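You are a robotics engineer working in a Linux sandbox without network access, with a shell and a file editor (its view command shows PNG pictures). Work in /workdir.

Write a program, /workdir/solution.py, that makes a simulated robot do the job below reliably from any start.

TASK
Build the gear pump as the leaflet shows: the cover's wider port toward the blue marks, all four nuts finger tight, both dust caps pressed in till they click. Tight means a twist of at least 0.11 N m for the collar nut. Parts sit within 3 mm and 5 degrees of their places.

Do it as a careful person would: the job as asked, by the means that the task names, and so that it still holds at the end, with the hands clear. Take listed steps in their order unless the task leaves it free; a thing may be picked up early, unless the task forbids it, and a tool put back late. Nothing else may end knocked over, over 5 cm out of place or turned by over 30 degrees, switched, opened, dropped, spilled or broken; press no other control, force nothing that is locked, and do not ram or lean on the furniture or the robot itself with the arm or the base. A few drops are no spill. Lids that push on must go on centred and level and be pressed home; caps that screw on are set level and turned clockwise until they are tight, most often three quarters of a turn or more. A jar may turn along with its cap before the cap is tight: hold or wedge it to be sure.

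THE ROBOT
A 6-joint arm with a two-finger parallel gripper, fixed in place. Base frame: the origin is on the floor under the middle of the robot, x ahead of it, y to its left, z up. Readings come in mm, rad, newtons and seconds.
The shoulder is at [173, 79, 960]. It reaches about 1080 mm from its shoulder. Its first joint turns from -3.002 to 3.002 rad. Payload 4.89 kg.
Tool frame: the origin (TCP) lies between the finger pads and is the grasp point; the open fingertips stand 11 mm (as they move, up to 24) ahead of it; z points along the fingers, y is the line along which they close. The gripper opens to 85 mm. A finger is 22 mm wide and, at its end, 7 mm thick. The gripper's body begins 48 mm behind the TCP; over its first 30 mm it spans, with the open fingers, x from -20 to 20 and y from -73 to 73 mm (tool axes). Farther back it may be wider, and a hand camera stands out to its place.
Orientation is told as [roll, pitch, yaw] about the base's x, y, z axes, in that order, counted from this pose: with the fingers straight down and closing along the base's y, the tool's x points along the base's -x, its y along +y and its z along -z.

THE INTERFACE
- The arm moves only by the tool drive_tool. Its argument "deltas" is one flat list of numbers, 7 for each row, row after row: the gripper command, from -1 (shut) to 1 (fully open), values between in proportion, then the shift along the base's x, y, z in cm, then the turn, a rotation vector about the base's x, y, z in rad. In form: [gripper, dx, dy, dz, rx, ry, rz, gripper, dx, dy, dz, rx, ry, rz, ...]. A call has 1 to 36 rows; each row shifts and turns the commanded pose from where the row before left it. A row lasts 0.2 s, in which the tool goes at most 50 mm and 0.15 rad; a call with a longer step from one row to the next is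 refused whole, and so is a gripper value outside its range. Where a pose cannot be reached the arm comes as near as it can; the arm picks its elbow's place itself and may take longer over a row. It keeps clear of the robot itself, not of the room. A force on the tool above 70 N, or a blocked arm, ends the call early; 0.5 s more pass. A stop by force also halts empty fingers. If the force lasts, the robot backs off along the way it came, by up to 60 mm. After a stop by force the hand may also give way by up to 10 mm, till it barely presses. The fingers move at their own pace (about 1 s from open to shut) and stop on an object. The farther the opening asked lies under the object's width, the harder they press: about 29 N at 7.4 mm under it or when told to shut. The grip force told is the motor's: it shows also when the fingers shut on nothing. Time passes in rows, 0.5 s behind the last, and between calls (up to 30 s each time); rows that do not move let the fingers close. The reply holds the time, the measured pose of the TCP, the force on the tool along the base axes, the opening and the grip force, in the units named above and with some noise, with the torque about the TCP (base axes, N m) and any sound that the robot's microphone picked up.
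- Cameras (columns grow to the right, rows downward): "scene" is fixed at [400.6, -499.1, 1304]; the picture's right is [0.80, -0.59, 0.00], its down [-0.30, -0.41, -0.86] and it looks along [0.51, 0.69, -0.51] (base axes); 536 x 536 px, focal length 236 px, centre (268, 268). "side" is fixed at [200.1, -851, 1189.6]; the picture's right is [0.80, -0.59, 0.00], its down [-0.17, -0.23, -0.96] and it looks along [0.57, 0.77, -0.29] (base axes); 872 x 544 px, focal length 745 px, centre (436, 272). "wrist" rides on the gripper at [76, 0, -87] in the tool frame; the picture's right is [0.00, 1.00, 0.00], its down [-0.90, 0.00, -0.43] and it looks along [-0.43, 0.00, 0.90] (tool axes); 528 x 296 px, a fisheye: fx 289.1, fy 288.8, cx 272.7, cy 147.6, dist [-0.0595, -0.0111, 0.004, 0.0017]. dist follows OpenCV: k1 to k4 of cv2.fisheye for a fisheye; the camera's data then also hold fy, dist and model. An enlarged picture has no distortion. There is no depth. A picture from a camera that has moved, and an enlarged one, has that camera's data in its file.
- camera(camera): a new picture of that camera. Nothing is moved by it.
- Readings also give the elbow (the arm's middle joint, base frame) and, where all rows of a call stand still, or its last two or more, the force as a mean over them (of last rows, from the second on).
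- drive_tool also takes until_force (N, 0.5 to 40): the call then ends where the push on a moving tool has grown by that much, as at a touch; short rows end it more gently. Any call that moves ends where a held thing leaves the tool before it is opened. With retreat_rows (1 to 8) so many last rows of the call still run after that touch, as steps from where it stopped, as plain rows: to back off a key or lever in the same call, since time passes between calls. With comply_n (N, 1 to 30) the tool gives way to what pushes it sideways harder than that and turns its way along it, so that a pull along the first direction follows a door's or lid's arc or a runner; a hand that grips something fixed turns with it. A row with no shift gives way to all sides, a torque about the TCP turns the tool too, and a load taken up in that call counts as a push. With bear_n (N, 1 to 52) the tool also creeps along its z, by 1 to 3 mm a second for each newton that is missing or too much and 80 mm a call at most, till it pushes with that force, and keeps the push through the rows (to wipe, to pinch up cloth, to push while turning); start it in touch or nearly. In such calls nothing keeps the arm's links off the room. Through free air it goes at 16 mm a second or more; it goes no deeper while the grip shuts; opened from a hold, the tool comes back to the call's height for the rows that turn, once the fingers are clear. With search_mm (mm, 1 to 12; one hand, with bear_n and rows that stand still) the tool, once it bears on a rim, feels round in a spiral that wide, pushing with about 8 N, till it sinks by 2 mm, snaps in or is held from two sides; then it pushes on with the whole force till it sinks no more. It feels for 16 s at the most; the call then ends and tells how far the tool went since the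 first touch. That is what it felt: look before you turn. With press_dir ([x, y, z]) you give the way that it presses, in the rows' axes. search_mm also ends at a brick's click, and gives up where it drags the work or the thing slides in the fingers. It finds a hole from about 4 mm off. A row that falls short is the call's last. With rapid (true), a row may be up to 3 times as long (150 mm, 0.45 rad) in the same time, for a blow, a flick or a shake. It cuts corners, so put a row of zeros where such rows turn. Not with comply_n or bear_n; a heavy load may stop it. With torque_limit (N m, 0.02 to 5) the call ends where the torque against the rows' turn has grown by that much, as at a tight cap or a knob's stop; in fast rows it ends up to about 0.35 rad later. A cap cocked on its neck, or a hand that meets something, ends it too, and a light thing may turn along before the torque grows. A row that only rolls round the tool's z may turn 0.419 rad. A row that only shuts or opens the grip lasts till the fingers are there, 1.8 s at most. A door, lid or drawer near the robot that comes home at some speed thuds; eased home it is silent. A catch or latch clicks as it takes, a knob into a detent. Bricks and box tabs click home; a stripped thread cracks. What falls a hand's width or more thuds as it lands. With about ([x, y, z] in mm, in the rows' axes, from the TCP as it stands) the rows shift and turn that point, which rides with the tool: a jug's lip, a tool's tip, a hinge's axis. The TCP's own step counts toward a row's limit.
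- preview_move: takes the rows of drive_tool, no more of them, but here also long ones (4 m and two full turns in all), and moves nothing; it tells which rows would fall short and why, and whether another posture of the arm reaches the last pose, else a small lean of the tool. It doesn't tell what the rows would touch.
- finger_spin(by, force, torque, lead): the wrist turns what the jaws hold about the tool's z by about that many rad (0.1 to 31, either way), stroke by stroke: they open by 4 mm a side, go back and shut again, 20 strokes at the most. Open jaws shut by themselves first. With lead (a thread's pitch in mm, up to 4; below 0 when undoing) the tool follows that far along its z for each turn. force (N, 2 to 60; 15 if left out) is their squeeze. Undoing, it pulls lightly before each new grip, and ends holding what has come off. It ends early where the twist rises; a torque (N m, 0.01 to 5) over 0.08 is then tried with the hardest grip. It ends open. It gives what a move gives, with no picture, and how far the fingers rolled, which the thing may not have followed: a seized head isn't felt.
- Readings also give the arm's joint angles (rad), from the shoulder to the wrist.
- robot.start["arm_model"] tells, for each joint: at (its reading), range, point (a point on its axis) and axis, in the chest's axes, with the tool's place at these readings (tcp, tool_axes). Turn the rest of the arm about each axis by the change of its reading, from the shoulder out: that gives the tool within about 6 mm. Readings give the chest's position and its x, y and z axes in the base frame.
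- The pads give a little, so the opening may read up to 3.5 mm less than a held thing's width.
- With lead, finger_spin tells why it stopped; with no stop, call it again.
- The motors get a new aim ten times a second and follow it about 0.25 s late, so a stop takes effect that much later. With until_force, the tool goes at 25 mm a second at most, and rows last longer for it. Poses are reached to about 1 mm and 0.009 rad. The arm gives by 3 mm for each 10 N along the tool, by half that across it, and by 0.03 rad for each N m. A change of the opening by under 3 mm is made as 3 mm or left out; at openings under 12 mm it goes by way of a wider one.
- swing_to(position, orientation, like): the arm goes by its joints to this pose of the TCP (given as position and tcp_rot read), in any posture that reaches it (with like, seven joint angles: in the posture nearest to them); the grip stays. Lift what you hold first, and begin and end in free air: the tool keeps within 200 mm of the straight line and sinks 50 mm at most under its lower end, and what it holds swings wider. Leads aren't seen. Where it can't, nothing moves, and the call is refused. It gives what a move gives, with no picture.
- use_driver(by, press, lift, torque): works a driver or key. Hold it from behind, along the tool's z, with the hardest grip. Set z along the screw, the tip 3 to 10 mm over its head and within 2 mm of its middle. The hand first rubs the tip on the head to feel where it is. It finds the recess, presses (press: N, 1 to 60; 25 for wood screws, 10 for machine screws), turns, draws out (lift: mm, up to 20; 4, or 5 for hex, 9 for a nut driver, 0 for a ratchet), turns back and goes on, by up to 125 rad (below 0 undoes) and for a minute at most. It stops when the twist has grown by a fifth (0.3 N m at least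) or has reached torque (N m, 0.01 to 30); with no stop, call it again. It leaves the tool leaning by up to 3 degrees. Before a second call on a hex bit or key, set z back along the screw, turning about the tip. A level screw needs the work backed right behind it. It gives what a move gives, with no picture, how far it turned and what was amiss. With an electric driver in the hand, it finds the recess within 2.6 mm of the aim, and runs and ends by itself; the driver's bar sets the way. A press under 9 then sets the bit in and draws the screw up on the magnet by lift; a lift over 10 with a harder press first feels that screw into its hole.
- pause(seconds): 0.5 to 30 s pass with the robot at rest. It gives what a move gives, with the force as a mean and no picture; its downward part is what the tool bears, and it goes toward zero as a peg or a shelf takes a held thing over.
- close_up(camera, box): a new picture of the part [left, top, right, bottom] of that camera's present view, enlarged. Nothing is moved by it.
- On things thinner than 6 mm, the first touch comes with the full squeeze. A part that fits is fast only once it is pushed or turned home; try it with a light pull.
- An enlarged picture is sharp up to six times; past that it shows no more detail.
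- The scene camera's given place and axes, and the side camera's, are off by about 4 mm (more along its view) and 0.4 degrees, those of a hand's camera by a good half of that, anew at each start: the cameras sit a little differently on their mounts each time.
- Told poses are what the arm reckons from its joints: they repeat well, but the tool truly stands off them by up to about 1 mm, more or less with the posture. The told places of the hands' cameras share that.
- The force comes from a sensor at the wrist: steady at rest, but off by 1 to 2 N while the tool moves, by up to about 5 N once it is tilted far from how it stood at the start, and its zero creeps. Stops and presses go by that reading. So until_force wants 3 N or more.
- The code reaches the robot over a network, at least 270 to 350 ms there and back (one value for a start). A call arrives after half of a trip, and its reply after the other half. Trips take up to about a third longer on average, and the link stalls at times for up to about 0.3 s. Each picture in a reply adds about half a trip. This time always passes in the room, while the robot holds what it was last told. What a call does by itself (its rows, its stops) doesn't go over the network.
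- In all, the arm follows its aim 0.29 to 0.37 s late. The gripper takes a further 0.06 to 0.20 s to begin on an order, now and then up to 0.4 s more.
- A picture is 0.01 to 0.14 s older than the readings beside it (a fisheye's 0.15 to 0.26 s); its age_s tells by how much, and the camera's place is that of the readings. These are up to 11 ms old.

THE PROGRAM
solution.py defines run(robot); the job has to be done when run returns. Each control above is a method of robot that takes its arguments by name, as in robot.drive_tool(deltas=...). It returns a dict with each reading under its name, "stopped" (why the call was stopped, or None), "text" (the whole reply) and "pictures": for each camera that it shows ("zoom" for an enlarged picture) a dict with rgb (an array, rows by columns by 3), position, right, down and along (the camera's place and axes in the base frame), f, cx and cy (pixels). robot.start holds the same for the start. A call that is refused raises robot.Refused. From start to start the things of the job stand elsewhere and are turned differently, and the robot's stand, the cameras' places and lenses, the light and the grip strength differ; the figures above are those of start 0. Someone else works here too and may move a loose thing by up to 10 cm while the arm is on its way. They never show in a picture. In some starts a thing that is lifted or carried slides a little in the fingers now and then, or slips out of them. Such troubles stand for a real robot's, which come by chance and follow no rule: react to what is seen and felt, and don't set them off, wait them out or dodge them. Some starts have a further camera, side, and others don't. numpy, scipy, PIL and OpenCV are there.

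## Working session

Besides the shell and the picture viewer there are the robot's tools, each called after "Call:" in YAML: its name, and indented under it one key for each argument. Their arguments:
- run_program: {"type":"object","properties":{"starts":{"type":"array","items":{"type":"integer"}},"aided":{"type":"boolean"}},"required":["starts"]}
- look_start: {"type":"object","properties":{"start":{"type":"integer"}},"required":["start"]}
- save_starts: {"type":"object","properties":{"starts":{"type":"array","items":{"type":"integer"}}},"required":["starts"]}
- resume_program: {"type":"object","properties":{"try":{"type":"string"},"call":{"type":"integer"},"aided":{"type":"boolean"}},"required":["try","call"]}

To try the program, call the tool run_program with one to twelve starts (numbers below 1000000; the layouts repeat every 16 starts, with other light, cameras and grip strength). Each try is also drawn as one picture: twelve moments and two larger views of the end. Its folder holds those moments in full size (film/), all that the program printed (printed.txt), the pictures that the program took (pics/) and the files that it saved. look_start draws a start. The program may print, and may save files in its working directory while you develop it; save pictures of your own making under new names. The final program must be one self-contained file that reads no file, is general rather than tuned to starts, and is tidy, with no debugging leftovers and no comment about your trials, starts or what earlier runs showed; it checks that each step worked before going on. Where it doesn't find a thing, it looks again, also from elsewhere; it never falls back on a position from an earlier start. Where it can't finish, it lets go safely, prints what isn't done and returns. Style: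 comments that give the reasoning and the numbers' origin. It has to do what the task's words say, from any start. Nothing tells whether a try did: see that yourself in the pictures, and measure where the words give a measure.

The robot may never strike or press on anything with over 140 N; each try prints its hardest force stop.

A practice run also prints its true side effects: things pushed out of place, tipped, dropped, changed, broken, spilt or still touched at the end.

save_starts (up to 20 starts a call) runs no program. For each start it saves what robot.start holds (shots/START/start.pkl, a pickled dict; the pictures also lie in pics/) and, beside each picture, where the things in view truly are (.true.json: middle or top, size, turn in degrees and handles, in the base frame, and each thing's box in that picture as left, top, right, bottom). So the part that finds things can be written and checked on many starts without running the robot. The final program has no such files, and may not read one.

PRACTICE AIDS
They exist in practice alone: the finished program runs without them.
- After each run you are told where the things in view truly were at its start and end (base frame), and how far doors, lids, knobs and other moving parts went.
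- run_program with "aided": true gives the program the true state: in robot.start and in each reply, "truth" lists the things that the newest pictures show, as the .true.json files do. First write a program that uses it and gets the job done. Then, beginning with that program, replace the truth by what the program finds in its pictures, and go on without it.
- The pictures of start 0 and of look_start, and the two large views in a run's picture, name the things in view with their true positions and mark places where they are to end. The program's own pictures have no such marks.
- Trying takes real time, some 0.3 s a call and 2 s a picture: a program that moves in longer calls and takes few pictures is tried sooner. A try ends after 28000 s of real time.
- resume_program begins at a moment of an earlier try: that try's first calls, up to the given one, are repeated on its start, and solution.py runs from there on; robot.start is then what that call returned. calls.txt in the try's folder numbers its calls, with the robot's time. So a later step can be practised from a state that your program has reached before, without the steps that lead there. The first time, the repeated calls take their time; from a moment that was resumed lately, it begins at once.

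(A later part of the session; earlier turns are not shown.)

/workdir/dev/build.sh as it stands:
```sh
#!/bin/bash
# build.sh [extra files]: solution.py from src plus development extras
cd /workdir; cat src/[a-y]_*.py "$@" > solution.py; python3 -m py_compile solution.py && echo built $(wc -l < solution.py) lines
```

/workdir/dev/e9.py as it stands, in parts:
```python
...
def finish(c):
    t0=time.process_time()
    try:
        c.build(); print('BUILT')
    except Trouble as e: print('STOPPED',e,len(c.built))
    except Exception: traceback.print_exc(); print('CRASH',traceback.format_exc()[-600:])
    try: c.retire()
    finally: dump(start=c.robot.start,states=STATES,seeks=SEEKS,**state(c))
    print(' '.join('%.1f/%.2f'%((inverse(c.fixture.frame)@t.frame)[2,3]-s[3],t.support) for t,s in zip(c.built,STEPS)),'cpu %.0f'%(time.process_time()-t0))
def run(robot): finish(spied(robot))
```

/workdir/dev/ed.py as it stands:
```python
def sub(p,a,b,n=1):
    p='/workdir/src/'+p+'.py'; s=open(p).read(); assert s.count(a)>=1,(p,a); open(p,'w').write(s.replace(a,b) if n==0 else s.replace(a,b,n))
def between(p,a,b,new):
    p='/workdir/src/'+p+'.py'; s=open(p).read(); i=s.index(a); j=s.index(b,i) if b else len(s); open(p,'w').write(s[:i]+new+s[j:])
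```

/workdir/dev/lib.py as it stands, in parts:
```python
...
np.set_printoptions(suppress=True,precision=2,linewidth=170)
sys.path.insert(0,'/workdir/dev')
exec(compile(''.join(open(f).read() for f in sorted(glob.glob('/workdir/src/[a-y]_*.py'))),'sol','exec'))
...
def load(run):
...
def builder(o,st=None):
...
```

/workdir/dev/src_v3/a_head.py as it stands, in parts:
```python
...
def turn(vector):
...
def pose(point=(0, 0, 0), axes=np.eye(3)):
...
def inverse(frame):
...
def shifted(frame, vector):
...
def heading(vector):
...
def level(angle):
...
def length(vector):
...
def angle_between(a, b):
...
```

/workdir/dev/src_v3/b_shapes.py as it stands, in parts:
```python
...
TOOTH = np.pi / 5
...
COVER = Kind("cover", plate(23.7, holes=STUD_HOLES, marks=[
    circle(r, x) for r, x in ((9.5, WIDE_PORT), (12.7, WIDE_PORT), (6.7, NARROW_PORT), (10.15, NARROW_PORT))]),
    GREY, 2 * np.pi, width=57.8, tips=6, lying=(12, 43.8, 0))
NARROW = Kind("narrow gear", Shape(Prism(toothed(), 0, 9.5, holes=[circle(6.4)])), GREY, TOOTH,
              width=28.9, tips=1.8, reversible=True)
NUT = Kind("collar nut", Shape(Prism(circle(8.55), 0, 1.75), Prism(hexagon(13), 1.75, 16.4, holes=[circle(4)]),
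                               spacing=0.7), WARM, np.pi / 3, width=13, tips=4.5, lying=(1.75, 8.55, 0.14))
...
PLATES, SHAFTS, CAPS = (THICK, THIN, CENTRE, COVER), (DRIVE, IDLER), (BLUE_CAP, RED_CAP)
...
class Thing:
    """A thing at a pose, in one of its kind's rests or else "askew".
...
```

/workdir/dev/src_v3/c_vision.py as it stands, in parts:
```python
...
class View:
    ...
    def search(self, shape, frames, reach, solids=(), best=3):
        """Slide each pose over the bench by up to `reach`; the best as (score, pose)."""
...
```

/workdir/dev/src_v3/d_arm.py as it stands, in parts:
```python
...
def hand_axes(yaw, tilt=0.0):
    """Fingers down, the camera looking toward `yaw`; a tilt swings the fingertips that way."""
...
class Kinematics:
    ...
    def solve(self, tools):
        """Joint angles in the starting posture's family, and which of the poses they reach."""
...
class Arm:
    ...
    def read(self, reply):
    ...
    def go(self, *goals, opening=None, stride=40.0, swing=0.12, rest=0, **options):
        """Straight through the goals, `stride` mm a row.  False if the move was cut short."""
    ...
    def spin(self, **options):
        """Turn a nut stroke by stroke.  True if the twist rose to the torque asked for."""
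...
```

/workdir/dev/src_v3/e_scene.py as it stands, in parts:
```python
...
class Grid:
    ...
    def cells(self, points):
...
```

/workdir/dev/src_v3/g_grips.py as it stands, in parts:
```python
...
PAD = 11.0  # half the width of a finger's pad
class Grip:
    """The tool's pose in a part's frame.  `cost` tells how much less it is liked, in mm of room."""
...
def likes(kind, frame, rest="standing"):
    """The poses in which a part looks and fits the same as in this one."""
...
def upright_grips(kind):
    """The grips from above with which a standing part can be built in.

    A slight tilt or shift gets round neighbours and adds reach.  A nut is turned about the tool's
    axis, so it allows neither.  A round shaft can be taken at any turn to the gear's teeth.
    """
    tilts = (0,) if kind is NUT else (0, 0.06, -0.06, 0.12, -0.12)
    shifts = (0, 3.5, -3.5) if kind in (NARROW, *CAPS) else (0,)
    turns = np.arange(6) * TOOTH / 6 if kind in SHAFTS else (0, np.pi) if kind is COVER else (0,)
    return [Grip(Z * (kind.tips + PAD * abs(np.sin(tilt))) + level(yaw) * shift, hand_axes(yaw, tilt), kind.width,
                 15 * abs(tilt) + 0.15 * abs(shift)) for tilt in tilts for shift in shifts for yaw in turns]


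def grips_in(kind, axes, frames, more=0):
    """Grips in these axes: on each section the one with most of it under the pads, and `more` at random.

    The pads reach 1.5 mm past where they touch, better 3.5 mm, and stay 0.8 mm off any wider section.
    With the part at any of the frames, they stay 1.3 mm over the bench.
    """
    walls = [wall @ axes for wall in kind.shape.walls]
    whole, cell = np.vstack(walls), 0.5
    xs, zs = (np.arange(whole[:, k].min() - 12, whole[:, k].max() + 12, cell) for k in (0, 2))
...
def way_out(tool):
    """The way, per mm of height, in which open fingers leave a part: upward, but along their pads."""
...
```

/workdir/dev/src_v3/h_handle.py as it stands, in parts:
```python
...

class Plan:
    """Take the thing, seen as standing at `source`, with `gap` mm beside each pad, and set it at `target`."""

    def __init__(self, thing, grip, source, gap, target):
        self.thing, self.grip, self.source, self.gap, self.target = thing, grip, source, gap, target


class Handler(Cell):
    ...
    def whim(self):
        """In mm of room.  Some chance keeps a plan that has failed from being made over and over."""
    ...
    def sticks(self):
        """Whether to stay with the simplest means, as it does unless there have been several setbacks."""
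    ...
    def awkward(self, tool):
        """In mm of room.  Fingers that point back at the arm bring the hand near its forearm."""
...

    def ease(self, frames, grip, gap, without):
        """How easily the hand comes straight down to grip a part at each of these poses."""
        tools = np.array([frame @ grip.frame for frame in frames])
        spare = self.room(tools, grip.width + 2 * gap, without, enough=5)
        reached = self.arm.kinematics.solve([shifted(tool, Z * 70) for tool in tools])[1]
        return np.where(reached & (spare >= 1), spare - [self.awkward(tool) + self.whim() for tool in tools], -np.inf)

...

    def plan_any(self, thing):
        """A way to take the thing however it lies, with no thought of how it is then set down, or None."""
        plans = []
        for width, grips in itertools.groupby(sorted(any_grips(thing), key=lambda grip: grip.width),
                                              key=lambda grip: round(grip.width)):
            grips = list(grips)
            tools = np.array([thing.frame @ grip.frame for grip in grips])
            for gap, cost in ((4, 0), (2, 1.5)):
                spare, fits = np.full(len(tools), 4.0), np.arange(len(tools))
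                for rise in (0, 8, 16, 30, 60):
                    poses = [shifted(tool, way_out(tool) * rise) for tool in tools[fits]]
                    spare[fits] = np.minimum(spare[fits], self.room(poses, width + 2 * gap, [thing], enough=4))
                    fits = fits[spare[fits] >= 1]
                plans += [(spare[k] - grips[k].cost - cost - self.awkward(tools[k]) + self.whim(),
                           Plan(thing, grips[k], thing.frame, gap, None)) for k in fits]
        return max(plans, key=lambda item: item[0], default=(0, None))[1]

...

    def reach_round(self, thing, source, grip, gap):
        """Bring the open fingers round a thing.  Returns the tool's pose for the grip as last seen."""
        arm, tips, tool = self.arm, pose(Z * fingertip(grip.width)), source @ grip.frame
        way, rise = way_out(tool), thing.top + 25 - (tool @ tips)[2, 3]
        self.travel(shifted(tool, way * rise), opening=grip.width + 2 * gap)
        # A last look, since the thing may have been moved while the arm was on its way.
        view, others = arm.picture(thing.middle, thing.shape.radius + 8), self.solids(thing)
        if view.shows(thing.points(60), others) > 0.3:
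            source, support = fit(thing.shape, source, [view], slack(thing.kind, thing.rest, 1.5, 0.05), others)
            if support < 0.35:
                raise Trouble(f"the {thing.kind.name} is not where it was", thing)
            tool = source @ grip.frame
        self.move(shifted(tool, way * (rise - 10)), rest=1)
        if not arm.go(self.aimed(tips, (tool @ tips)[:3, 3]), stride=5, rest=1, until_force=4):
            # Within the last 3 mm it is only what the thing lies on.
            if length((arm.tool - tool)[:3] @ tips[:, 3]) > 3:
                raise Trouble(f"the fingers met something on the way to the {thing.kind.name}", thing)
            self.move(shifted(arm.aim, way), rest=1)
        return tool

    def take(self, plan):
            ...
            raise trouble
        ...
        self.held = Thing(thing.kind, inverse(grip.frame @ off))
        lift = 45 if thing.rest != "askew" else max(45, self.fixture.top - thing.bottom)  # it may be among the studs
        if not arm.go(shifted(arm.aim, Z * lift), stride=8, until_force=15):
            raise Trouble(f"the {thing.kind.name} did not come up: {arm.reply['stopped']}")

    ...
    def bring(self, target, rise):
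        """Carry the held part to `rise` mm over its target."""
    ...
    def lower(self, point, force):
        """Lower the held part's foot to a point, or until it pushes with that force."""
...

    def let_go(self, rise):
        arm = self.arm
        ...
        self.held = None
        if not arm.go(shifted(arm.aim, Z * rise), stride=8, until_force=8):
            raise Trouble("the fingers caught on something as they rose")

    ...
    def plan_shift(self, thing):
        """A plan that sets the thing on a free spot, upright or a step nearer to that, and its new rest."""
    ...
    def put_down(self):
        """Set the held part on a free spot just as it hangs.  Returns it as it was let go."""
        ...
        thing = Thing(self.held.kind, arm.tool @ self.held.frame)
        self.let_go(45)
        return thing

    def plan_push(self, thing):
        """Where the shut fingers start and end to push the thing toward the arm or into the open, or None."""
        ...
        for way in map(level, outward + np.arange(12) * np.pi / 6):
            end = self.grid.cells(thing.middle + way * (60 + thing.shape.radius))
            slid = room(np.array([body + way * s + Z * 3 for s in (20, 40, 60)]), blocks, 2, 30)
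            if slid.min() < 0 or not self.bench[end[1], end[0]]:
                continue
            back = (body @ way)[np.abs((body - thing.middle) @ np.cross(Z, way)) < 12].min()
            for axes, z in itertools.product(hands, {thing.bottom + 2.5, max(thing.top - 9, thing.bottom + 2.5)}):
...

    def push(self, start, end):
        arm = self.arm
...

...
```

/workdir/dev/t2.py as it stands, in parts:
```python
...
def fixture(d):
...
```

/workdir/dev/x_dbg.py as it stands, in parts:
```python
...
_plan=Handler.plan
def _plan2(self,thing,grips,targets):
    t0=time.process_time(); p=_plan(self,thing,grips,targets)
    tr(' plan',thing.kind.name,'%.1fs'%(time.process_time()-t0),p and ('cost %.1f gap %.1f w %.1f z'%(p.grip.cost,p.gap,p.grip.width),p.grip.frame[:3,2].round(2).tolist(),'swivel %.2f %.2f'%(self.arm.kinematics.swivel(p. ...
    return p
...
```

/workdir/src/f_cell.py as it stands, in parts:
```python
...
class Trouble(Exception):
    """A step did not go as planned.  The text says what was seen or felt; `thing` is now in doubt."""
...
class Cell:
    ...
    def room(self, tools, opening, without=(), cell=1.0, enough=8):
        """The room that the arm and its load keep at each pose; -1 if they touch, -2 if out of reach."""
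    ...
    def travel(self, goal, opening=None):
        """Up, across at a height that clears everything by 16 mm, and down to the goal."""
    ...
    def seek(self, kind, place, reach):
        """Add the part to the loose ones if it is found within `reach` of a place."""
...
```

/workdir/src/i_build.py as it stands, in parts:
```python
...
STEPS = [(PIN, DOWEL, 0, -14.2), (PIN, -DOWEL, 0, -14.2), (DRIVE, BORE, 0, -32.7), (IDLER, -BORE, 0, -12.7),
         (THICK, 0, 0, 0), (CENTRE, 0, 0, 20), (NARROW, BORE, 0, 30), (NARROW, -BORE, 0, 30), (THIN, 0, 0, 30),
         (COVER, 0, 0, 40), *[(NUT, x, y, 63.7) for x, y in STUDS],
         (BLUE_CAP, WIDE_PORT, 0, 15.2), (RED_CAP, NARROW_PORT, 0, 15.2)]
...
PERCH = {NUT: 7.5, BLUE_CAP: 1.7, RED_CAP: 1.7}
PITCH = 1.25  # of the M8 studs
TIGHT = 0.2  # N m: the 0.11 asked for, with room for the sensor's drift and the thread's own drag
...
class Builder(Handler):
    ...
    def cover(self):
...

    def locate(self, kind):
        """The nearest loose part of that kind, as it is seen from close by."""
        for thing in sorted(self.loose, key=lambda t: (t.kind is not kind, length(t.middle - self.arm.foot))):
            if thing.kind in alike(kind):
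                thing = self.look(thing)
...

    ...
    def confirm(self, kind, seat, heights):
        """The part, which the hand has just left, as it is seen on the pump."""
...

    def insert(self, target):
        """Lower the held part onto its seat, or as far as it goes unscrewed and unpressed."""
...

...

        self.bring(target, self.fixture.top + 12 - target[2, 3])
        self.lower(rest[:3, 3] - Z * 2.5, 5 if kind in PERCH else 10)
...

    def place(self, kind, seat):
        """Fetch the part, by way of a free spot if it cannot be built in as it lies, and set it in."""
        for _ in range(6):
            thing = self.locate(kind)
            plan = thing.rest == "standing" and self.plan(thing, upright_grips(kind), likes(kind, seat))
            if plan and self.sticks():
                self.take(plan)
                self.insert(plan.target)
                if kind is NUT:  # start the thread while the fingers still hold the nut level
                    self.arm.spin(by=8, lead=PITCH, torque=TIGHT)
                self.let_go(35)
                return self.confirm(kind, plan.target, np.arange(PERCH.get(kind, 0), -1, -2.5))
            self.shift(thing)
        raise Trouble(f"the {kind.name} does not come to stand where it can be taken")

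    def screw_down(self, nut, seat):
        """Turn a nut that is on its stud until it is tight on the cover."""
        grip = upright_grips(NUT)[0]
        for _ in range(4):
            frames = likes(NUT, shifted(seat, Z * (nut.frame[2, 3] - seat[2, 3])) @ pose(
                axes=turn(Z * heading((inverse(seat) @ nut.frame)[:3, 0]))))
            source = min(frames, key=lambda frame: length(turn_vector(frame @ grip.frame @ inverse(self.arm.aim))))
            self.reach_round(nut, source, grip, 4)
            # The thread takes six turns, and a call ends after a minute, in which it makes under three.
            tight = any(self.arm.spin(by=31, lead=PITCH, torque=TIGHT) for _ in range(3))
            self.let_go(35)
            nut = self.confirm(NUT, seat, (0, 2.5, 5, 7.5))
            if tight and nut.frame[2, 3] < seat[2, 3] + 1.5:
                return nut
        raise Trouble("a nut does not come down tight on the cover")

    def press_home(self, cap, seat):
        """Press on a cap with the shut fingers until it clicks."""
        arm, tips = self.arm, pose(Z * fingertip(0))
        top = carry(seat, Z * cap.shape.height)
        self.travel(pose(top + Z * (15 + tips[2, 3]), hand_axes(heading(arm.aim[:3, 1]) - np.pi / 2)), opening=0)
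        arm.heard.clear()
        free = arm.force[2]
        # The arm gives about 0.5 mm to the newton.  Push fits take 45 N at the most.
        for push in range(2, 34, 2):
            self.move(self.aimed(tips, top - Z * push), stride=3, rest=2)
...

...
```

View /tmp/m0.png

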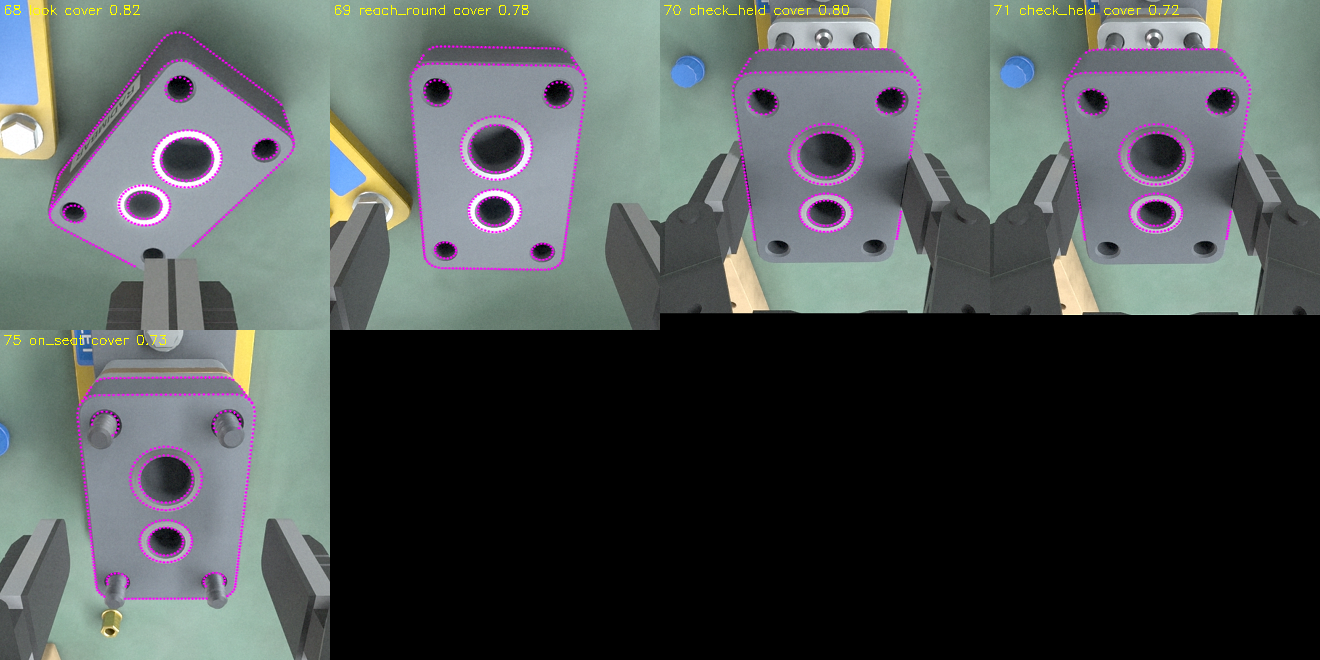

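```bash
cd /workdir && cat > /tmp/e2.py <<'EOF'
import sys; sys.path.insert(0,'/workdir/dev')
from ed import *
between('g_grips','''    A slight tilt or shift gets round''','''def grips_in(''','''    A slight tilt or shift gets round neighbours and adds reach, 2.5 mm for each 0.01 rad.  A nut is
    turned about the tool's axis, so it allows little.  A shaft can be taken at any turn to its teeth.
    """
    tilts = np.array([0, 1, -1, 2, -2]) * (0.02 if kind is NUT else 0.06)
    shifts = (0, 3.5, -3.5) if kind in (NARROW, *CAPS) else (0,)
    turns = np.arange(6) * TOOTH / 6 if kind in SHAFTS else (0, np.pi) if kind is COVER else (0,)
    return [Grip(Z * (kind.tips + PAD * abs(np.sin(tilt))) + level(yaw) * shift, hand_axes(yaw, tilt), kind.width,
                 (150 if kind is NUT else 15) * abs(tilt) + 0.15 * abs(shift))
            for tilt in tilts for shift in shifts for yaw in turns]


''')
between('h_handle','''    def ease(self''','''    def plan_any(self''','''    def ease(self, frames, grip, gap, thing, rise):
        """How easily the hand comes straight down, from `rise` mm, to grip a thing at each of these poses."""
        tools = np.array([frame @ grip.frame for frame in frames])
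        spare = self.room(tools, grip.width + 2 * gap, [thing], enough=5)
        reached = self.arm.kinematics.solve([shifted(tool, Z * rise) for tool in tools])[1]
        return np.where(reached & (spare >= 1), spare - [self.awkward(tool) + self.whim() for tool in tools], -np.inf)

    def plan(self, thing, grips, targets, rise=LIFT):
        """The way to bring the thing to one of the targets that leaves the hand most room, or None."""
        sources, best, best_worth = likes(thing.kind, thing.frame, thing.rest), None, -np.inf
        for grip in sorted(grips, key=lambda grip: grip.cost):
            if best_worth > 8.5 - grip.cost:  # of 10 at the most
                break
            taking = np.array([self.ease(sources, grip, gap, thing, LIFT) - cost for gap, cost in ((5, 0), (2.5, 2))])
            if taking.max() + 5 - grip.cost > best_worth:
                setting = self.ease(targets, grip, 3, thing, rise)
                if taking.max() + setting.max() - grip.cost > best_worth:
                    best_worth = taking.max() + setting.max() - grip.cost
                    narrow, k = np.unravel_index(taking.argmax(), taking.shape)
                    best = Plan(thing, grip, sources[k], (5, 2.5)[narrow], targets[setting.argmax()])
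        return best

''')
sub('h_handle','''class Plan:''','''LIFT = 45.0  # takes a part out of the rack's deepest hole, of 34 mm, and open fingers off any part


class Plan:''')
sub('h_handle','''    def reach_round(self''','''    def rise(self, way, force):
        """Move up, at the end of the arm's reach as nearly as it can.  False if the hand was held back."""
        self.arm.go(shifted(self.arm.aim, way), stride=6, until_force=force)
        return not self.arm.reply["stopped"]

    def reach_round(self''')
sub('h_handle','''        lift = 45 if thing.rest != "askew" else max(45, self.fixture.top - thing.bottom)  # it may be among the studs
        if not arm.go(shifted(arm.aim, Z * lift), stride=8, until_force=15):
''','''        among_studs = self.fixture.top - thing.bottom if thing.rest == "askew" else 0
        if not self.rise(Z * max(LIFT, among_studs), 15):
''')
sub('h_handle','''    def let_go(self, rise):''','''    def let_go(self, height):''')
sub('h_handle','''        if not arm.go(shifted(arm.aim, Z * rise), stride=8, until_force=8):''','''        if not self.rise(Z * height, 8):''')
sub('h_handle','''        self.let_go(45)
        return thing''','''        self.let_go(LIFT)
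        return thing''')
between('h_handle','''            back = (body @ way)''','''    def push(self''','''            back = (body @ way)[np.abs((body - thing.middle) @ side) < 12].min()
            heights = {thing.bottom + 2.5, max(thing.top - 9, thing.bottom + 2.5)}
            for axes, z, aside in itertools.product(hands, heights, (0, 6, -6)):
                cloud = pads @ axes.T
                cloud[:, 2] += z - cloud[:, 2].min()
                front = (cloud @ way)[cloud[:, 2] < thing.top + 1].max()
                tip = thing.middle + way * (back - front - 6 - thing.middle @ way) + side * aside
                start = pose(np.r_[tip[:2], z - (pads @ axes[2]).min()], axes) @ inverse(tips)
                worth = 0.1 * slid[-1] - 6 * far * (way @ level(outward)) - 0.05 * (z - thing.bottom) - 0.2 * abs(aside)
                found.append((worth - 2 * angle_between(axes[:, 2], -Z) - self.awkward(start) + self.whim(),
                              start, shifted(start, way * 60)))
        reached = self.arm.kinematics.solve([start for _, start, _ in found])[1] if found else ()
        for _, start, end in sorted(itertools.compress(found, reached), key=lambda item: -item[0]):
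            if self.room([start, shifted(start, Z * 40)], 0, enough=2).min() >= 1:
                if self.room(np.linspace(start, end, 6), 0, [thing], enough=2).min() >= 1:
                    return start, end
        return None

''')
sub('h_handle','''            end = self.grid.cells(thing.middle + way * (60 + thing.shape.radius))
''','''            side, end = np.cross(Z, way), self.grid.cells(thing.middle + way * (60 + thing.shape.radius))
''')
between('h_handle','''    def push(self''',None,'''    def push(self, thing):
        """Push the thing 6 cm along the bench.  Returns where it was, or None if there is no way to."""
        arm, (start, end) = self.arm, self.plan_push(thing) or (None, None)
        if start is None:
            return None
        self.travel(shifted(start, Z * 40), opening=0)
        if arm.go(start, stride=4, rest=1, until_force=4):
            arm.go(end, stride=5, until_force=25)
        arm.go(shifted(arm.tool, (start - end)[:3, 3] / 10), stride=6)
        self.rise(Z * LIFT, 25)
        self.loose.remove(thing)
        return thing

    def lift_out(self, thing):
        """Take the thing however it lies and put it down.  Returns it as let go, or None if there is no way to."""
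        plan = self.plan_any(thing)
        if not plan:
            return None
        self.take(plan)
        return self.put_down()

    def shift(self, thing):
        """Bring the thing a step nearer to standing free; if nothing gets at it, one of its neighbours."""
        for other in sorted(self.loose, key=lambda other: length(other.middle - thing.middle)):
            if length(other.middle - thing.middle) > thing.shape.radius + 70:
                break
            plan, rest = self.plan_shift(other)
            if plan and self.sticks():
                self.take(plan)
                self.bring(plan.target, 25)
                self.lower(plan.target[:3, 3] - Z * 1.0, 3)
                self.let_go(LIFT)
                self.loose.append(Thing(other.kind, plan.target, rest))
                return
            # What lies plainly on the bench and allows no good grip is pushed rather than gripped badly.
            if (other.rest == "askew") == self.sticks():
                left = self.lift_out(other) or self.push(other)
            else:
                left = self.push(other) or self.lift_out(other)
            if left and not self.seek(left.kind, left.middle, 170):
                raise Trouble(f"the {left.kind.name} is not to be seen where it was left", left)
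            if left:
                return
        raise Trouble(f"the hand finds no way to take the {thing.kind.name}", thing)

    def get_clear(self):
        """Rise and empty the fingers.  Returns the part that they held, as it was last known."""
        arm, held = self.arm, self.held
        lost, arm.aim = held and Thing(held.kind, arm.tool @ held.frame), arm.tool
        if held and arm.holds and self.rise(Z * 80, 20):
            return self.put_down()
        if held and arm.holds:  # the part is stuck
            arm.go(arm.aim, opening=arm.opening + 7, rest=2)
        self.held = None
        self.rise(way_out(arm.tool) * 30, 20)
        return lost
''')
between('i_build','''    def locate(self''','''            if thing.kind in alike''','''    def locate(self, kind, seat):
        """The loose part of that kind nearest to its seat, as it is seen from close by."""
        for thing in sorted(self.loose, key=lambda t: (t.kind is not kind, length(t.middle - seat[:3, 3]))):
''')
between('i_build','''    def place(self''','''    def press_home(''','''    def place(self, kind, seat):
        """Fetch the part, by way of a free spot if it cannot be built in as it lies, and set it in."""
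        for _ in range(6):
            thing, rise = self.locate(kind, seat), max(OVER_STUDS - (seat[2, 3] - self.fixture.frame[2, 3]), 35)
            plan = thing.rest == "standing" and self.plan(thing, upright_grips(kind), likes(kind, seat), rise)
            if plan and self.sticks():
                self.take(plan)
                self.insert(plan.target)
                if kind is NUT:  # start the thread while the fingers still hold the nut level
                    self.turn_nut(8)
                else:
                    self.let_go(35)
                return self.confirm(kind, plan.target, np.arange(PERCH.get(kind, 0), -1, -2.5))
            self.shift(thing)
        raise Trouble(f"the {kind.name} does not come to stand where it can be taken")

    def turn_nut(self, *angles):
        """Turn the nut between the fingers clockwise by each angle, and leave it.  True once it is tight."""
        arm = self.arm
        tight = any(arm.spin(by=angle, lead=PITCH, torque=TIGHT) for angle in angles)
        self.let_go(35)
        # The strokes may have left the wrist near its end stop.
        arm.go(arm.aim @ pose(axes=turn(-Z * arm.reply["joint angles"][6] / 2)))
        return tight

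    def screw_down(self, nut, seat):
        """Turn a nut that is on its stud until it is tight on the cover."""
        for _ in range(4):
            seen = inverse(seat) @ nut.frame
            nut.frame = seat @ pose(Z * seen[2, 3], turn(Z * heading(seen[:3, 0])))
            plan = self.plan(nut, upright_grips(NUT), likes(NUT, nut.frame), 0)
            if not plan:
                raise Trouble("the hand does not get at a nut on its stud")
            self.reach_round(nut, plan.source, plan.grip, 4)
            # The thread takes six turns, and a call ends after a minute, in which it makes under three.
            tight = self.turn_nut(31, 31, 31)
            nut = self.confirm(NUT, seat, (0, 2.5, 5, 7.5))
            if tight and nut.frame[2, 3] < seat[2, 3] + 1.5:
                return nut
        raise Trouble("a nut does not come down tight on the cover")

''')
sub('i_build','''        self.bring(target, self.fixture.top + 12 - target[2, 3])''','''        self.bring(target, self.over_studs(target))''')
sub('i_build','''            thing, rise = self.locate(kind, seat), max(OVER_STUDS - (seat[2, 3] - self.fixture.frame[2, 3]), 35)
''','''            thing, rise = self.locate(kind, seat), max(self.over_studs(seat), 35)
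''')
sub('i_build','''    def insert(self, target):''','''    def over_studs(self, seat):
        """How far over its seat a part hangs before it is lowered."""
        return self.fixture.top + 12 - seat[2, 3]

    def insert(self, target):''')
EOF
python3 /tmp/e2.py && python3 - <<'EOF'
import re
s=open('/workdir/dev/x_dbg.py').read()
s=s.replace("def _plan2(self,thing,grips,targets):\n    t0=time.process_time(); p=_plan(self,thing,grips,targets)","def _plan2(self,thing,grips,targets,*a):\n    t0=time.process_time(); p=_plan(self,thing,grips,targets,*a)")
open('/workdir/dev/x_dbg.py','w').write(s)
s=open('/workdir/dev/e9.py').read()
s=s.replace("%((inverse(c.fixture.frame)@t.frame)[2,3]-s[3],t.support)","%((inverse(c.fixture.frame)@t.frame)[2,3]-s[3]-40*(s[0] in CAPS),t.support)")
open('/workdir/dev/e9.py','w').write(s)
EOF
cat > dev/t36.py <<'EOF'
# dry planning of every step in every layout that has a saved first state
from lib import *
import re
seen={}
for d in sorted(glob.glob('/workdir/runs/0[12]*/out.pkl'))[::-1]:
    s=int(re.search(r'start(\d+)',d).group(1))%16
    if s in seen or (len(sys.argv)>1 and str(s) not in sys.argv[1:]): continue
    o=pickle.load(open(d,'rb'))
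    if o.get('states') and len(o['states'][0]['loose'])==16 and o['states'][0].get('bench') is not None: seen[s]=o
for s,o in sorted(seen.items()):
    c=builder(o,o['states'][0]); out=[]
    for kind,*place in STEPS:
        seat=c.seat(kind,place); t=min([t for t in c.loose if t.kind is kind],key=lambda t:length(t.middle-seat[:3,3])); way=''
        for _ in range(4):
            p=t.rest=='standing' and c.plan(t,upright_grips(kind),likes(kind,seat),max(c.over_studs(seat),35))
            if p: way+='' if p.grip.cost<2 and p.gap==5 else ' c%.1f/g%.0f'%(p.grip.cost,p.gap); break
            q,rest=c.plan_shift(t)
            if q: way+=' shift(%s>%s %.1f)'%(t.rest[:3],rest[:3],q.grip.cost); t.frame,t.rest=q.target,rest; continue
            w=c.plan_push(t)
            if w: way+=' push'; t.frame=shifted(t.frame,(w[1]-w[0])[:3,3]*0.9); continue
            way+=' any' if c.plan_any(t) else ' NONE'; break
        else: way+=' LOOP'
        c.loose.remove(t); c.built.append(Thing(kind,p.target if p else seat))
        if kind is NUT and not c.plan(Thing(NUT,shifted(seat,Z*7.5)),upright_grips(NUT),likes(NUT,shifted(seat,Z*7.5)),0): way+=' NOSCREW'
        if way: out.append(kind.name+':'+way)
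    print(s,'; '.join(out),flush=True)
EOF
time python3 dev/t36.py
```

```text
Traceback (most recent call last):
  File "/workdir/dev/t36.py", line 9, in <module>
    if o.get('states') and len(o['states'][0]['loose'])==16 and o['states'][0].get('bench') is not None: seen[s]=o
       ^^^^^
AttributeError: 'list' object has no attribute 'get'

real	0m3.129s
user	0m0.980s
sys	0m2.231s
```

```bash
cd /workdir && sed -i "s/if o.get('states')/if isinstance(o,dict) and o.get('states')/" dev/t36.py && time python3 dev/t36.py
```

```text
0 thin housing: push; collar nut: shift(sta>sta 0.7); red cap: shift(lyi>lyi 0.3) shift(lyi>sta 5.4)
1 red cap: shift(lyi>lyi 0.7) shift(lyi>sta 5.4)
2 drive gear: shift(sta>sta 0.7); collar nut: push shift(sta>sta 1.3); blue cap: c2.3/g5; red cap: shift(lyi>lyi 2.1) shift(lyi>sta 5.4)
3 red cap: shift(lyi>lyi 0.3) shift(lyi>sta 5.4)
4 red cap: shift(lyi>lyi 0.8) shift(lyi>sta 5.4)
5 drive gear: shift(lyi>sta 2.1); red cap: shift(lyi>lyi 0.4) shift(lyi>sta 4.1)
6 cover: push shift(sta>sta 1.5); red cap: shift(lyi>lyi 0.3) shift(lyi>sta 5.4)
7 narrow gear: push; collar nut: shift(sta>sta 0.7); red cap: shift(lyi>lyi 0.3) shift(lyi>sta 5.4)
8 red cap: shift(lyi>sta 4.1)
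10 narrow gear: shift(sta>sta 1.3); cover: shift(sta>sta 1.5); collar nut: shift(sta>sta 0.7); red cap: shift(lyi>sta 4.1)
14 drive gear: shift(lyi>lyi 0.1) shift(lyi>sta 1.7); cover: push shift(sta>sta 0.7); red cap: push shift(lyi>lyi 0.4) shift(lyi>sta 4.1)
real	2m3.308s
user	2m0.432s
sys	0m2.980s
```

```bash
cd /workdir && dev/build.sh dev/x_dbg.py dev/e9.py
```

```text
built 2088 lines
```

Call:
run_program:
  starts: [103,89,91,92,93,95]

```text
start 103: the program ran to its end; ended at 3818 s after 1068 calls; force stops 0; side effects: none; picture: runs/025_start103/film.png
truly, at the start (base frame, mm): dowel pin middle [827.0, -437.0, 775.0], turned -83.0 degrees; dowel pin middle [832.0, -478.0, 775.0], turned -83.0 degrees; drive gear middle [740.0, -150.0, 779.0], turned 43.0 degrees; idler gear middle [821.0, -389.0, 795.0], turned -83.0 degrees; thick gear housing middle [748.0, 48.0, 750.0], turned -77.0 degrees; centre plate middle [911.0, 334.0, 745.0], turned -124.0 degrees; narrow gear middle [813.0, -187.0, 745.0], turned -49.0 degrees; narrow gear middle [974.0, -215.0, 745.0], turned 103.0 degrees; thin gear housing middle [908.0, 194.0, 745.0], turned -29.0 degrees; pump cover middle [977.0, 38.0, 752.0], turned -35.0 degrees; collar nut middle [828.0, 11.0, 748.0], turned 42.0 degrees; collar nut middle [977.0, -291.0, 748.0], turned -24.0 degrees; collar nut middle [698.0, -391.0, 748.0], turned -169.0 degrees; collar nut middle [743.0, -253.0, 748.0], turned 33.0 degrees; inlet dust cap middle [823.0, -110.0, 751.0], turned 0.0 degrees; outlet dust cap middle [728.0, -458.0, 749.0], turned -47.0 degrees
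truly, at the end (base frame, mm): dowel pin middle [930.0, -64.0, 803.0], turned -63.0 degrees; dowel pin middle [930.0, -136.0, 802.0], turned -45.0 degrees; drive gear middle [930.0, -87.0, 793.0], turned -19.0 degrees; idler gear middle [930.0, -113.0, 803.0], turned 36.0 degrees; thick gear housing middle [930.0, -100.0, 796.0], turned -90.0 degrees; centre plate middle [930.0, -100.0, 811.0], turned 90.0 degrees; narrow gear middle [930.0, -113.0, 821.0], turned -152.0 degrees; narrow gear middle [930.0, -87.0, 821.0], turned 166.0 degrees; thin gear housing middle [930.0, -100.0, 821.0], turned -90.0 degrees; pump cover middle [930.0, -100.0, 838.0], turned 90.0 degrees; collar nut middle [910.0, -66.0, 858.0], turned -59.0 degrees; collar nut middle [950.0, -134.0, 858.0], turned -117.0 degrees; collar nut middle [910.0, -134.0, 858.0], turned 122.0 degrees; collar nut middle [950.0, -66.0, 858.0], turned -62.0 degrees; inlet dust cap middle [788.0, -86.0, 751.0], turned 158.0 degrees; outlet dust cap middle [728.0, -458.0, 749.0], turned -47.0 degrees
  push narrow gear True
Trouble with the narrow gear: a move ended early: stopped in row 15: the held thing left the tool; the commanded pose is now the measured one.
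Trouble with the blue cap: the blue cap does not go down to its seat.
Trouble with the blue cap: the blue cap does not go down to its seat.
Trouble with the blue cap: the blue cap does not go down to its seat.
Trouble with the blue cap: the blue cap does not go down to its seat.
 survey 2 missing []
Trouble with the blue cap: the blue cap does not go down to its seat.
Trouble with the blue cap: the blue cap does not go down to its seat.
Trouble with the blue cap: the blue cap does not go down to its seat.
Trouble with the blue cap: the blue cap does not go down to its seat.
Trouble with the blue cap: a move ended early: stopped in row 17: the held thing left the tool; the commanded pose is now the measured one.
Trouble with the blue cap: the blue cap does not go down to its seat.
Trouble with the blue cap: the blue cap does not go down to its seat.
Trouble with the blue cap: a move ended early: stopped in row 17: the held thing left the tool; the commanded pose is now the measured one.
 survey 3 missing []
Trouble with the blue cap: the blue cap does not go down to its seat.
Trouble with the blue cap: the blue cap does not go down to its seat.
STOPPED the blue cap does not go down to its seat 14
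0.4/0.89 0.5/0.90 0.2/0.84 0.1/0.83 0.3/0.92 -0.0/0.93 -0.4/0.90 -0.4/0.89 0.4/0.93 0.0/0.64 0.5/0.97 1.1/0.99 0.7/0.99 0.6/0.99 cpu 505

start 89: the program ran to its end; ended at 247 s after 122 calls; force stops 0; side effects: none; picture: runs/025_start89/film.png
truly, at the start (base frame, mm): dowel pin middle [820.0, -401.0, 775.0], turned -90.0 degrees; dowel pin middle [820.0, -443.0, 775.0], turned -90.0 degrees; drive gear middle [928.0, -184.0, 779.0], turned -48.0 degrees; idler gear middle [820.0, -353.0, 795.0], turned -90.0 degrees; thick gear housing middle [754.0, 117.0, 750.0], turned -113.0 degrees; centre plate middle [696.0, -35.0, 745.0], turned -84.0 degrees; narrow gear middle [889.0, 108.0, 745.0], turned 121.0 degrees; narrow gear middle [622.0, 93.0, 745.0], turned 82.0 degrees; thin gear housing middle [923.0, -91.0, 745.0], turned 68.0 degrees; pump cover middle [802.0, 281.0, 752.0], turned -89.0 degrees; collar nut middle [764.0, -491.0, 748.0], turned -143.0 degrees; collar nut middle [758.0, -372.0, 748.0], turned 2.0 degrees; collar nut middle [671.0, -160.0, 748.0], turned -48.0 degrees; collar nut middle [978.0, -263.0, 748.0], turned 38.0 degrees; inlet dust cap middle [756.0, -164.0, 751.0], turned 30.0 degrees; outlet dust cap middle [698.0, -249.0, 749.0], turned 39.0 degrees
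truly, at the end (base frame, mm): dowel pin middle [820.0, -401.0, 775.0], turned -90.0 degrees; dowel pin middle [820.0, -443.0, 775.0], turned -90.0 degrees; drive gear middle [928.0, -184.0, 779.0], turned -48.0 degrees; idler gear middle [820.0, -353.0, 795.0], turned -90.0 degrees; thick gear housing middle [754.0, 117.0, 750.0], turned -113.0 degrees; centre plate middle [696.0, -35.0, 745.0], turned -84.0 degrees; narrow gear middle [889.0, 108.0, 745.0], turned 121.0 degrees; narrow gear middle [622.0, 93.0, 745.0], turned 82.0 degrees; thin gear housing middle [923.0, -91.0, 745.0], turned 68.0 degrees; pump cover middle [802.0, 281.0, 752.0], turned -89.0 degrees; collar nut middle [764.0, -491.0, 748.0], turned -143.0 degrees; collar nut middle [758.0, -372.0, 748.0], turned 2.0 degrees; collar nut middle [671.0, -160.0, 748.0], turned -48.0 degrees; collar nut middle [978.0, -263.0, 748.0], turned 38.0 degrees; inlet dust cap middle [756.0, -164.0, 751.0], turned 30.0 degrees; outlet dust cap middle [698.0, -249.0, 749.0], turned 39.0 degrees
Trouble with the first survey: the fixture is not to be seen.
Trouble with the first survey: the fixture is not to be seen.
Trouble with the first survey: the fixture is not to be seen.
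Trouble with the first survey: the fixture is not to be seen.
STOPPED the fixture is not to be seen 0
 cpu 52

start 91: the program ran to its end; ended at 2286 s after 415 calls; force stops 0; side effects: none; picture: runs/025_start91/film.png
truly, at the start (base frame, mm): dowel pin middle [900.0, -262.0, 775.0], turned -90.0 degrees; dowel pin middle [900.0, -304.0, 775.0], turned -90.0 degrees; drive gear middle [766.0, -349.0, 779.0], turned -94.0 degrees; idler gear middle [900.0, -214.0, 795.0], turned -90.0 degrees; thick gear housing middle [722.0, 228.0, 750.0], turned 159.0 degrees; centre plate middle [876.0, 267.0, 745.0], turned 97.0 degrees; narrow gear middle [774.0, -244.0, 745.0], turned -77.0 degrees; narrow gear middle [806.0, 110.0, 745.0], turned 148.0 degrees; thin gear housing middle [735.0, 46.0, 745.0], turned -84.0 degrees; pump cover middle [728.0, 340.0, 752.0], turned -72.0 degrees; collar nut middle [806.0, -85.0, 748.0], turned -66.0 degrees; collar nut middle [827.0, -169.0, 748.0], turned 176.0 degrees; collar nut middle [670.0, -127.0, 748.0], turned 112.0 degrees; collar nut middle [715.0, -152.0, 748.0], turned -124.0 degrees; inlet dust cap middle [761.0, -168.0, 751.0], turned -91.0 degrees; outlet dust cap middle [884.0, -85.0, 749.0], turned -151.0 degrees
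truly, at the end (base frame, mm): dowel pin middle [880.0, 86.0, 802.0], turned -74.0 degrees; dowel pin middle [880.0, 14.0, 802.0], turned -75.0 degrees; drive gear middle [880.0, 63.0, 793.0], turned 19.0 degrees; idler gear middle [880.0, 37.0, 803.0], turned 180.0 degrees; thick gear housing middle [880.0, 50.0, 796.0], turned -90.0 degrees; centre plate middle [880.0, 50.0, 811.0], turned 90.0 degrees; narrow gear middle [880.0, 37.0, 821.0], turned -153.0 degrees; narrow gear middle [880.0, 63.0, 821.0], turned -117.0 degrees; thin gear housing middle [880.0, 50.0, 821.0], turned 90.0 degrees; pump cover middle [880.0, 50.0, 838.0], turned -90.0 degrees; collar nut middle [860.0, 84.0, 858.0], turned -7.0 degrees; collar nut middle [900.0, 16.0, 858.0], turned -67.0 degrees; collar nut middle [860.0, 16.0, 858.0], turned -134.0 degrees; collar nut middle [900.0, 84.0, 858.0], turned -12.0 degrees; inlet dust cap middle [880.0, 63.0, 854.0], turned 14.0 degrees; outlet dust cap middle [880.0, 36.0, 854.0], turned -90.0 degrees
BUILT
0.8/0.85 0.5/0.86 0.6/0.82 0.6/0.82 0.1/0.91 -0.1/0.90 0.2/0.90 0.2/0.89 0.3/0.93 0.0/0.81 1.0/0.96 0.5/0.96 0.5/0.97 0.0/0.96 0.2/0.88 0.6/0.85 cpu 100

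start 92: the program ran to its end; ended at 1109 s after 399 calls; force stops 0; side effects: none; picture: runs/025_start92/film.png
truly, at the start (base frame, mm): dowel pin middle [800.0, -312.0, 775.0], turned -90.0 degrees; dowel pin middle [800.0, -354.0, 775.0], turned -90.0 degrees; drive gear middle [689.0, -85.0, 779.0], turned 68.0 degrees; idler gear middle [800.0, -264.0, 795.0], turned -90.0 degrees; thick gear housing middle [869.0, 283.0, 750.0], turned -167.0 degrees; centre plate middle [887.0, 118.0, 745.0], turned 6.0 degrees; narrow gear middle [853.0, -119.0, 745.0], turned 38.0 degrees; narrow gear middle [905.0, -6.0, 745.0], turned -141.0 degrees; thin gear housing middle [763.0, 252.0, 745.0], turned 72.0 degrees; pump cover middle [670.0, 28.0, 752.0], turned 178.0 degrees; collar nut middle [764.0, 104.0, 748.0], turned -107.0 degrees; collar nut middle [1022.0, -354.0, 748.0], turned -108.0 degrees; collar nut middle [643.0, -76.0, 748.0], turned -114.0 degrees; collar nut middle [601.0, -99.0, 748.0], turned -179.0 degrees; inlet dust cap middle [716.0, -302.0, 751.0], turned -52.0 degrees; outlet dust cap middle [971.0, -289.0, 749.0], turned -149.0 degrees
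truly, at the end (base frame, mm): dowel pin middle [780.0, -36.0, 802.0], turned -60.0 degrees; dowel pin middle [628.0, 245.0, 770.0], turned -26.0 degrees; drive gear middle [689.0, -85.0, 779.0], turned 68.0 degrees; idler gear middle [800.0, -264.0, 795.0], turned -90.0 degrees; thick gear housing middle [869.0, 283.0, 750.0], turned -167.0 degrees; centre plate middle [887.0, 118.0, 745.0], turned 6.0 degrees; narrow gear middle [854.0, -120.0, 745.0], turned 39.0 degrees; narrow gear middle [905.0, -6.0, 745.0], turned -141.0 degrees; thin gear housing middle [763.0, 252.0, 745.0], turned 72.0 degrees; pump cover middle [670.0, 28.0, 752.0], turned 178.0 degrees; collar nut middle [764.0, 104.0, 748.0], turned -107.0 degrees; collar nut middle [1022.0, -354.0, 748.0], turned -108.0 degrees; collar nut middle [643.0, -76.0, 748.0], turned -114.0 degrees; collar nut middle [601.0, -99.0, 748.0], turned -179.0 degrees; inlet dust cap middle [716.0, -302.0, 751.0], turned -52.0 degrees; outlet dust cap middle [971.0, -289.0, 749.0], turned -149.0 degrees
Trouble with the dowel pin: a move ended early: stopped in row 18: the held thing left the tool; the commanded pose is now the measured one.
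Trouble with the dowel pin: the dowel pin is not where it was.
Trouble with the dowel pin: the dowel pin is not where it was.
Trouble with the dowel pin: the dowel pin is not where it was.
 survey 2 missing []
Trouble with the dowel pin: a move ended early: the arm did not get there.
Trouble with the dowel pin: a move ended early: the arm did not get there.
Trouble with the dowel pin: a move ended early: the arm did not get there.
Trouble with the dowel pin: a move ended early: the arm did not get there.
 survey 3 missing []
Trouble with the dowel pin: the dowel pin is not where it was.
  seek3 dowel pin False
Trouble with the dowel pin: the dowel pin is not where it was.
Trouble with the dowel pin: the dowel pin is not where it was.
Trouble with the dowel pin: the dowel pin is not where it was.
 survey 4 missing []
Trouble with the dowel pin: a move ended early: the arm did not get there.
Trouble with the dowel pin: a move ended early: the arm did not get there.
STOPPED a move ended early: the arm did not get there 1
0.8/0.94 cpu 385

start 93: the program ran to its end; ended at 1833 s after 514 calls; force stops 1, the hardest at 70 N; side effects: none; picture: runs/025_start93/film.png
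truly, at the start (base frame, mm): dowel pin middle [776.0, -244.0, 775.0], turned -76.0 degrees; dowel pin middle [786.0, -285.0, 775.0], turned -76.0 degrees; drive gear middle [680.0, -359.0, 779.0], turned 69.0 degrees; idler gear middle [764.0, -197.0, 795.0], turned -76.0 degrees; thick gear housing middle [637.0, 166.0, 750.0], turned -178.0 degrees; centre plate middle [786.0, 163.0, 745.0], turned -38.0 degrees; narrow gear middle [871.0, -57.0, 745.0], turned 50.0 degrees; narrow gear middle [878.0, 90.0, 745.0], turned 179.0 degrees; thin gear housing middle [645.0, -64.0, 745.0], turned 164.0 degrees; pump cover middle [808.0, 359.0, 752.0], turned -163.0 degrees; collar nut middle [555.0, 129.0, 748.0], turned 58.0 degrees; collar nut middle [980.0, -147.0, 748.0], turned -162.0 degrees; collar nut middle [685.0, -230.0, 748.0], turned 105.0 degrees; collar nut middle [638.0, 68.0, 748.0], turned 109.0 degrees; inlet dust cap middle [930.0, -243.0, 751.0], turned -56.0 degrees; outlet dust cap middle [762.0, -427.0, 749.0], turned 152.0 degrees
truly, at the end (base frame, mm): dowel pin middle [780.0, 36.0, 802.0], turned -61.0 degrees; dowel pin middle [780.0, -36.0, 802.0], turned -61.0 degrees; drive gear middle [780.0, 13.0, 793.0], turned 18.0 degrees; idler gear middle [780.0, -13.0, 804.0], turned -140.0 degrees; thick gear housing middle [780.0, 0.0, 796.0], turned 90.0 degrees; centre plate middle [780.0, 0.0, 811.0], turned -90.0 degrees; narrow gear middle [780.0, 13.0, 821.0], turned 135.0 degrees; thin gear housing middle [780.0, 0.0, 821.0], turned 90.0 degrees; pump cover middle [780.0, 0.0, 838.0], turned -90.0 degrees; collar nut middle [800.0, 34.0, 858.0], turned 101.0 degrees; collar nut middle [760.0, -34.0, 858.0], turned 46.0 degrees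; collar nut middle [800.0, -34.0, 858.0], turned -126.0 degrees; collar nut middle [760.0, 34.0, 858.0], turned 171.0 degrees; inlet dust cap middle [780.0, 13.0, 854.0], turned 49.0 degrees; outlet dust cap middle [780.0, -14.0, 854.0], turned 179.0 degrees; leaflet middle [1018.0, 93.0, 873.0], turned -90.0 degrees
Trouble with the collar nut: a move ended early: stopped in row 9: the held thing left the tool; the commanded pose is now the measured one.
Trouble with the collar nut: a move ended early: stopped in row 1: the force on the tool passed its limit at 70 N (the readings are from after the stop); the commanded pose is now the measured one.
Trouble with the collar nut: the collar nut is not where it was.
  seek1 collar nut ([-13.0, -288.0, 80.0], 'up -0.66', 0.29)
Trouble with the collar nut: the collar nut is not where it was.
 survey 2 missing []
BUILT
0.4/0.96 0.3/0.90 0.1/0.88 0.7/0.84 -0.2/0.90 -0.4/0.91 0.2/0.95 -0.2/0.91 0.1/0.94 0.0/0.90 -0.1/0.98 0.7/0.99 0.5/1.00 0.7/0.97 -0.0/0.96 0.9/0.93 cpu 164

start 95: the program ran to its end; ended at 1548 s after 404 calls; force stops 0; side effects: none; picture: runs/025_start95/film.png
truly, at the start (base frame, mm): dowel pin middle [846.0, -225.0, 775.0], turned -58.0 degrees; dowel pin middle [869.0, -261.0, 775.0], turned -58.0 degrees; drive gear middle [540.0, -290.0, 779.0], turned -141.0 degrees; idler gear middle [821.0, -184.0, 795.0], turned -58.0 degrees; thick gear housing middle [823.0, 137.0, 750.0], turned 85.0 degrees; centre plate middle [627.0, 250.0, 745.0], turned 58.0 degrees; narrow gear middle [591.0, -89.0, 745.0], turned 145.0 degrees; narrow gear middle [639.0, -240.0, 745.0], turned 111.0 degrees; thin gear housing middle [622.0, 74.0, 745.0], turned 31.0 degrees; pump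 cover middle [870.0, 289.0, 752.0], turned 164.0 degrees; collar nut middle [601.0, -5.0, 748.0], turned -118.0 degrees; collar nut middle [524.0, 65.0, 748.0], turned -85.0 degrees; collar nut middle [846.0, -351.0, 748.0], turned -154.0 degrees; collar nut middle [686.0, -168.0, 748.0], turned 97.0 degrees; inlet dust cap middle [650.0, -18.0, 751.0], turned -35.0 degrees; outlet dust cap middle [550.0, -146.0, 749.0], turned -93.0 degrees
truly, at the end (base frame, mm): dowel pin middle [730.0, 36.0, 803.0], turned -45.0 degrees; dowel pin middle [730.0, -36.0, 803.0], turned -45.0 degrees; drive gear middle [730.0, 13.0, 793.0], turned -19.0 degrees; idler gear middle [730.0, -13.0, 803.0], turned -142.0 degrees; thick gear housing middle [731.0, -1.0, 796.0], turned 90.0 degrees; centre plate middle [731.0, 0.0, 811.0], turned 90.0 degrees; narrow gear middle [730.0, 13.0, 821.0], turned -116.0 degrees; narrow gear middle [730.0, -13.0, 821.0], turned 63.0 degrees; thin gear housing middle [731.0, 0.0, 821.0], turned 90.0 degrees; pump cover middle [730.0, 0.0, 838.0], turned -90.0 degrees; collar nut middle [710.0, 34.0, 858.0], turned -12.0 degrees; collar nut middle [750.0, 34.0, 858.0], turned -20.0 degrees; collar nut middle [710.0, -34.0, 858.0], turned 105.0 degrees; collar nut middle [750.0, -34.0, 858.0], turned -5.0 degrees; inlet dust cap middle [730.0, 13.0, 854.0], turned -157.0 degrees; outlet dust cap middle [730.0, -14.0, 854.0], turned 87.0 degrees
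BUILT
0.2/0.88 0.7/0.91 0.1/0.80 0.8/0.85 -0.4/0.85 -0.4/0.90 -0.2/0.92 -0.0/0.88 0.1/0.93 0.0/0.87 -0.1/0.98 0.1/0.98 0.3/0.99 0.6/0.96 1.5/0.77 1.2/0.82 cpu 100
```

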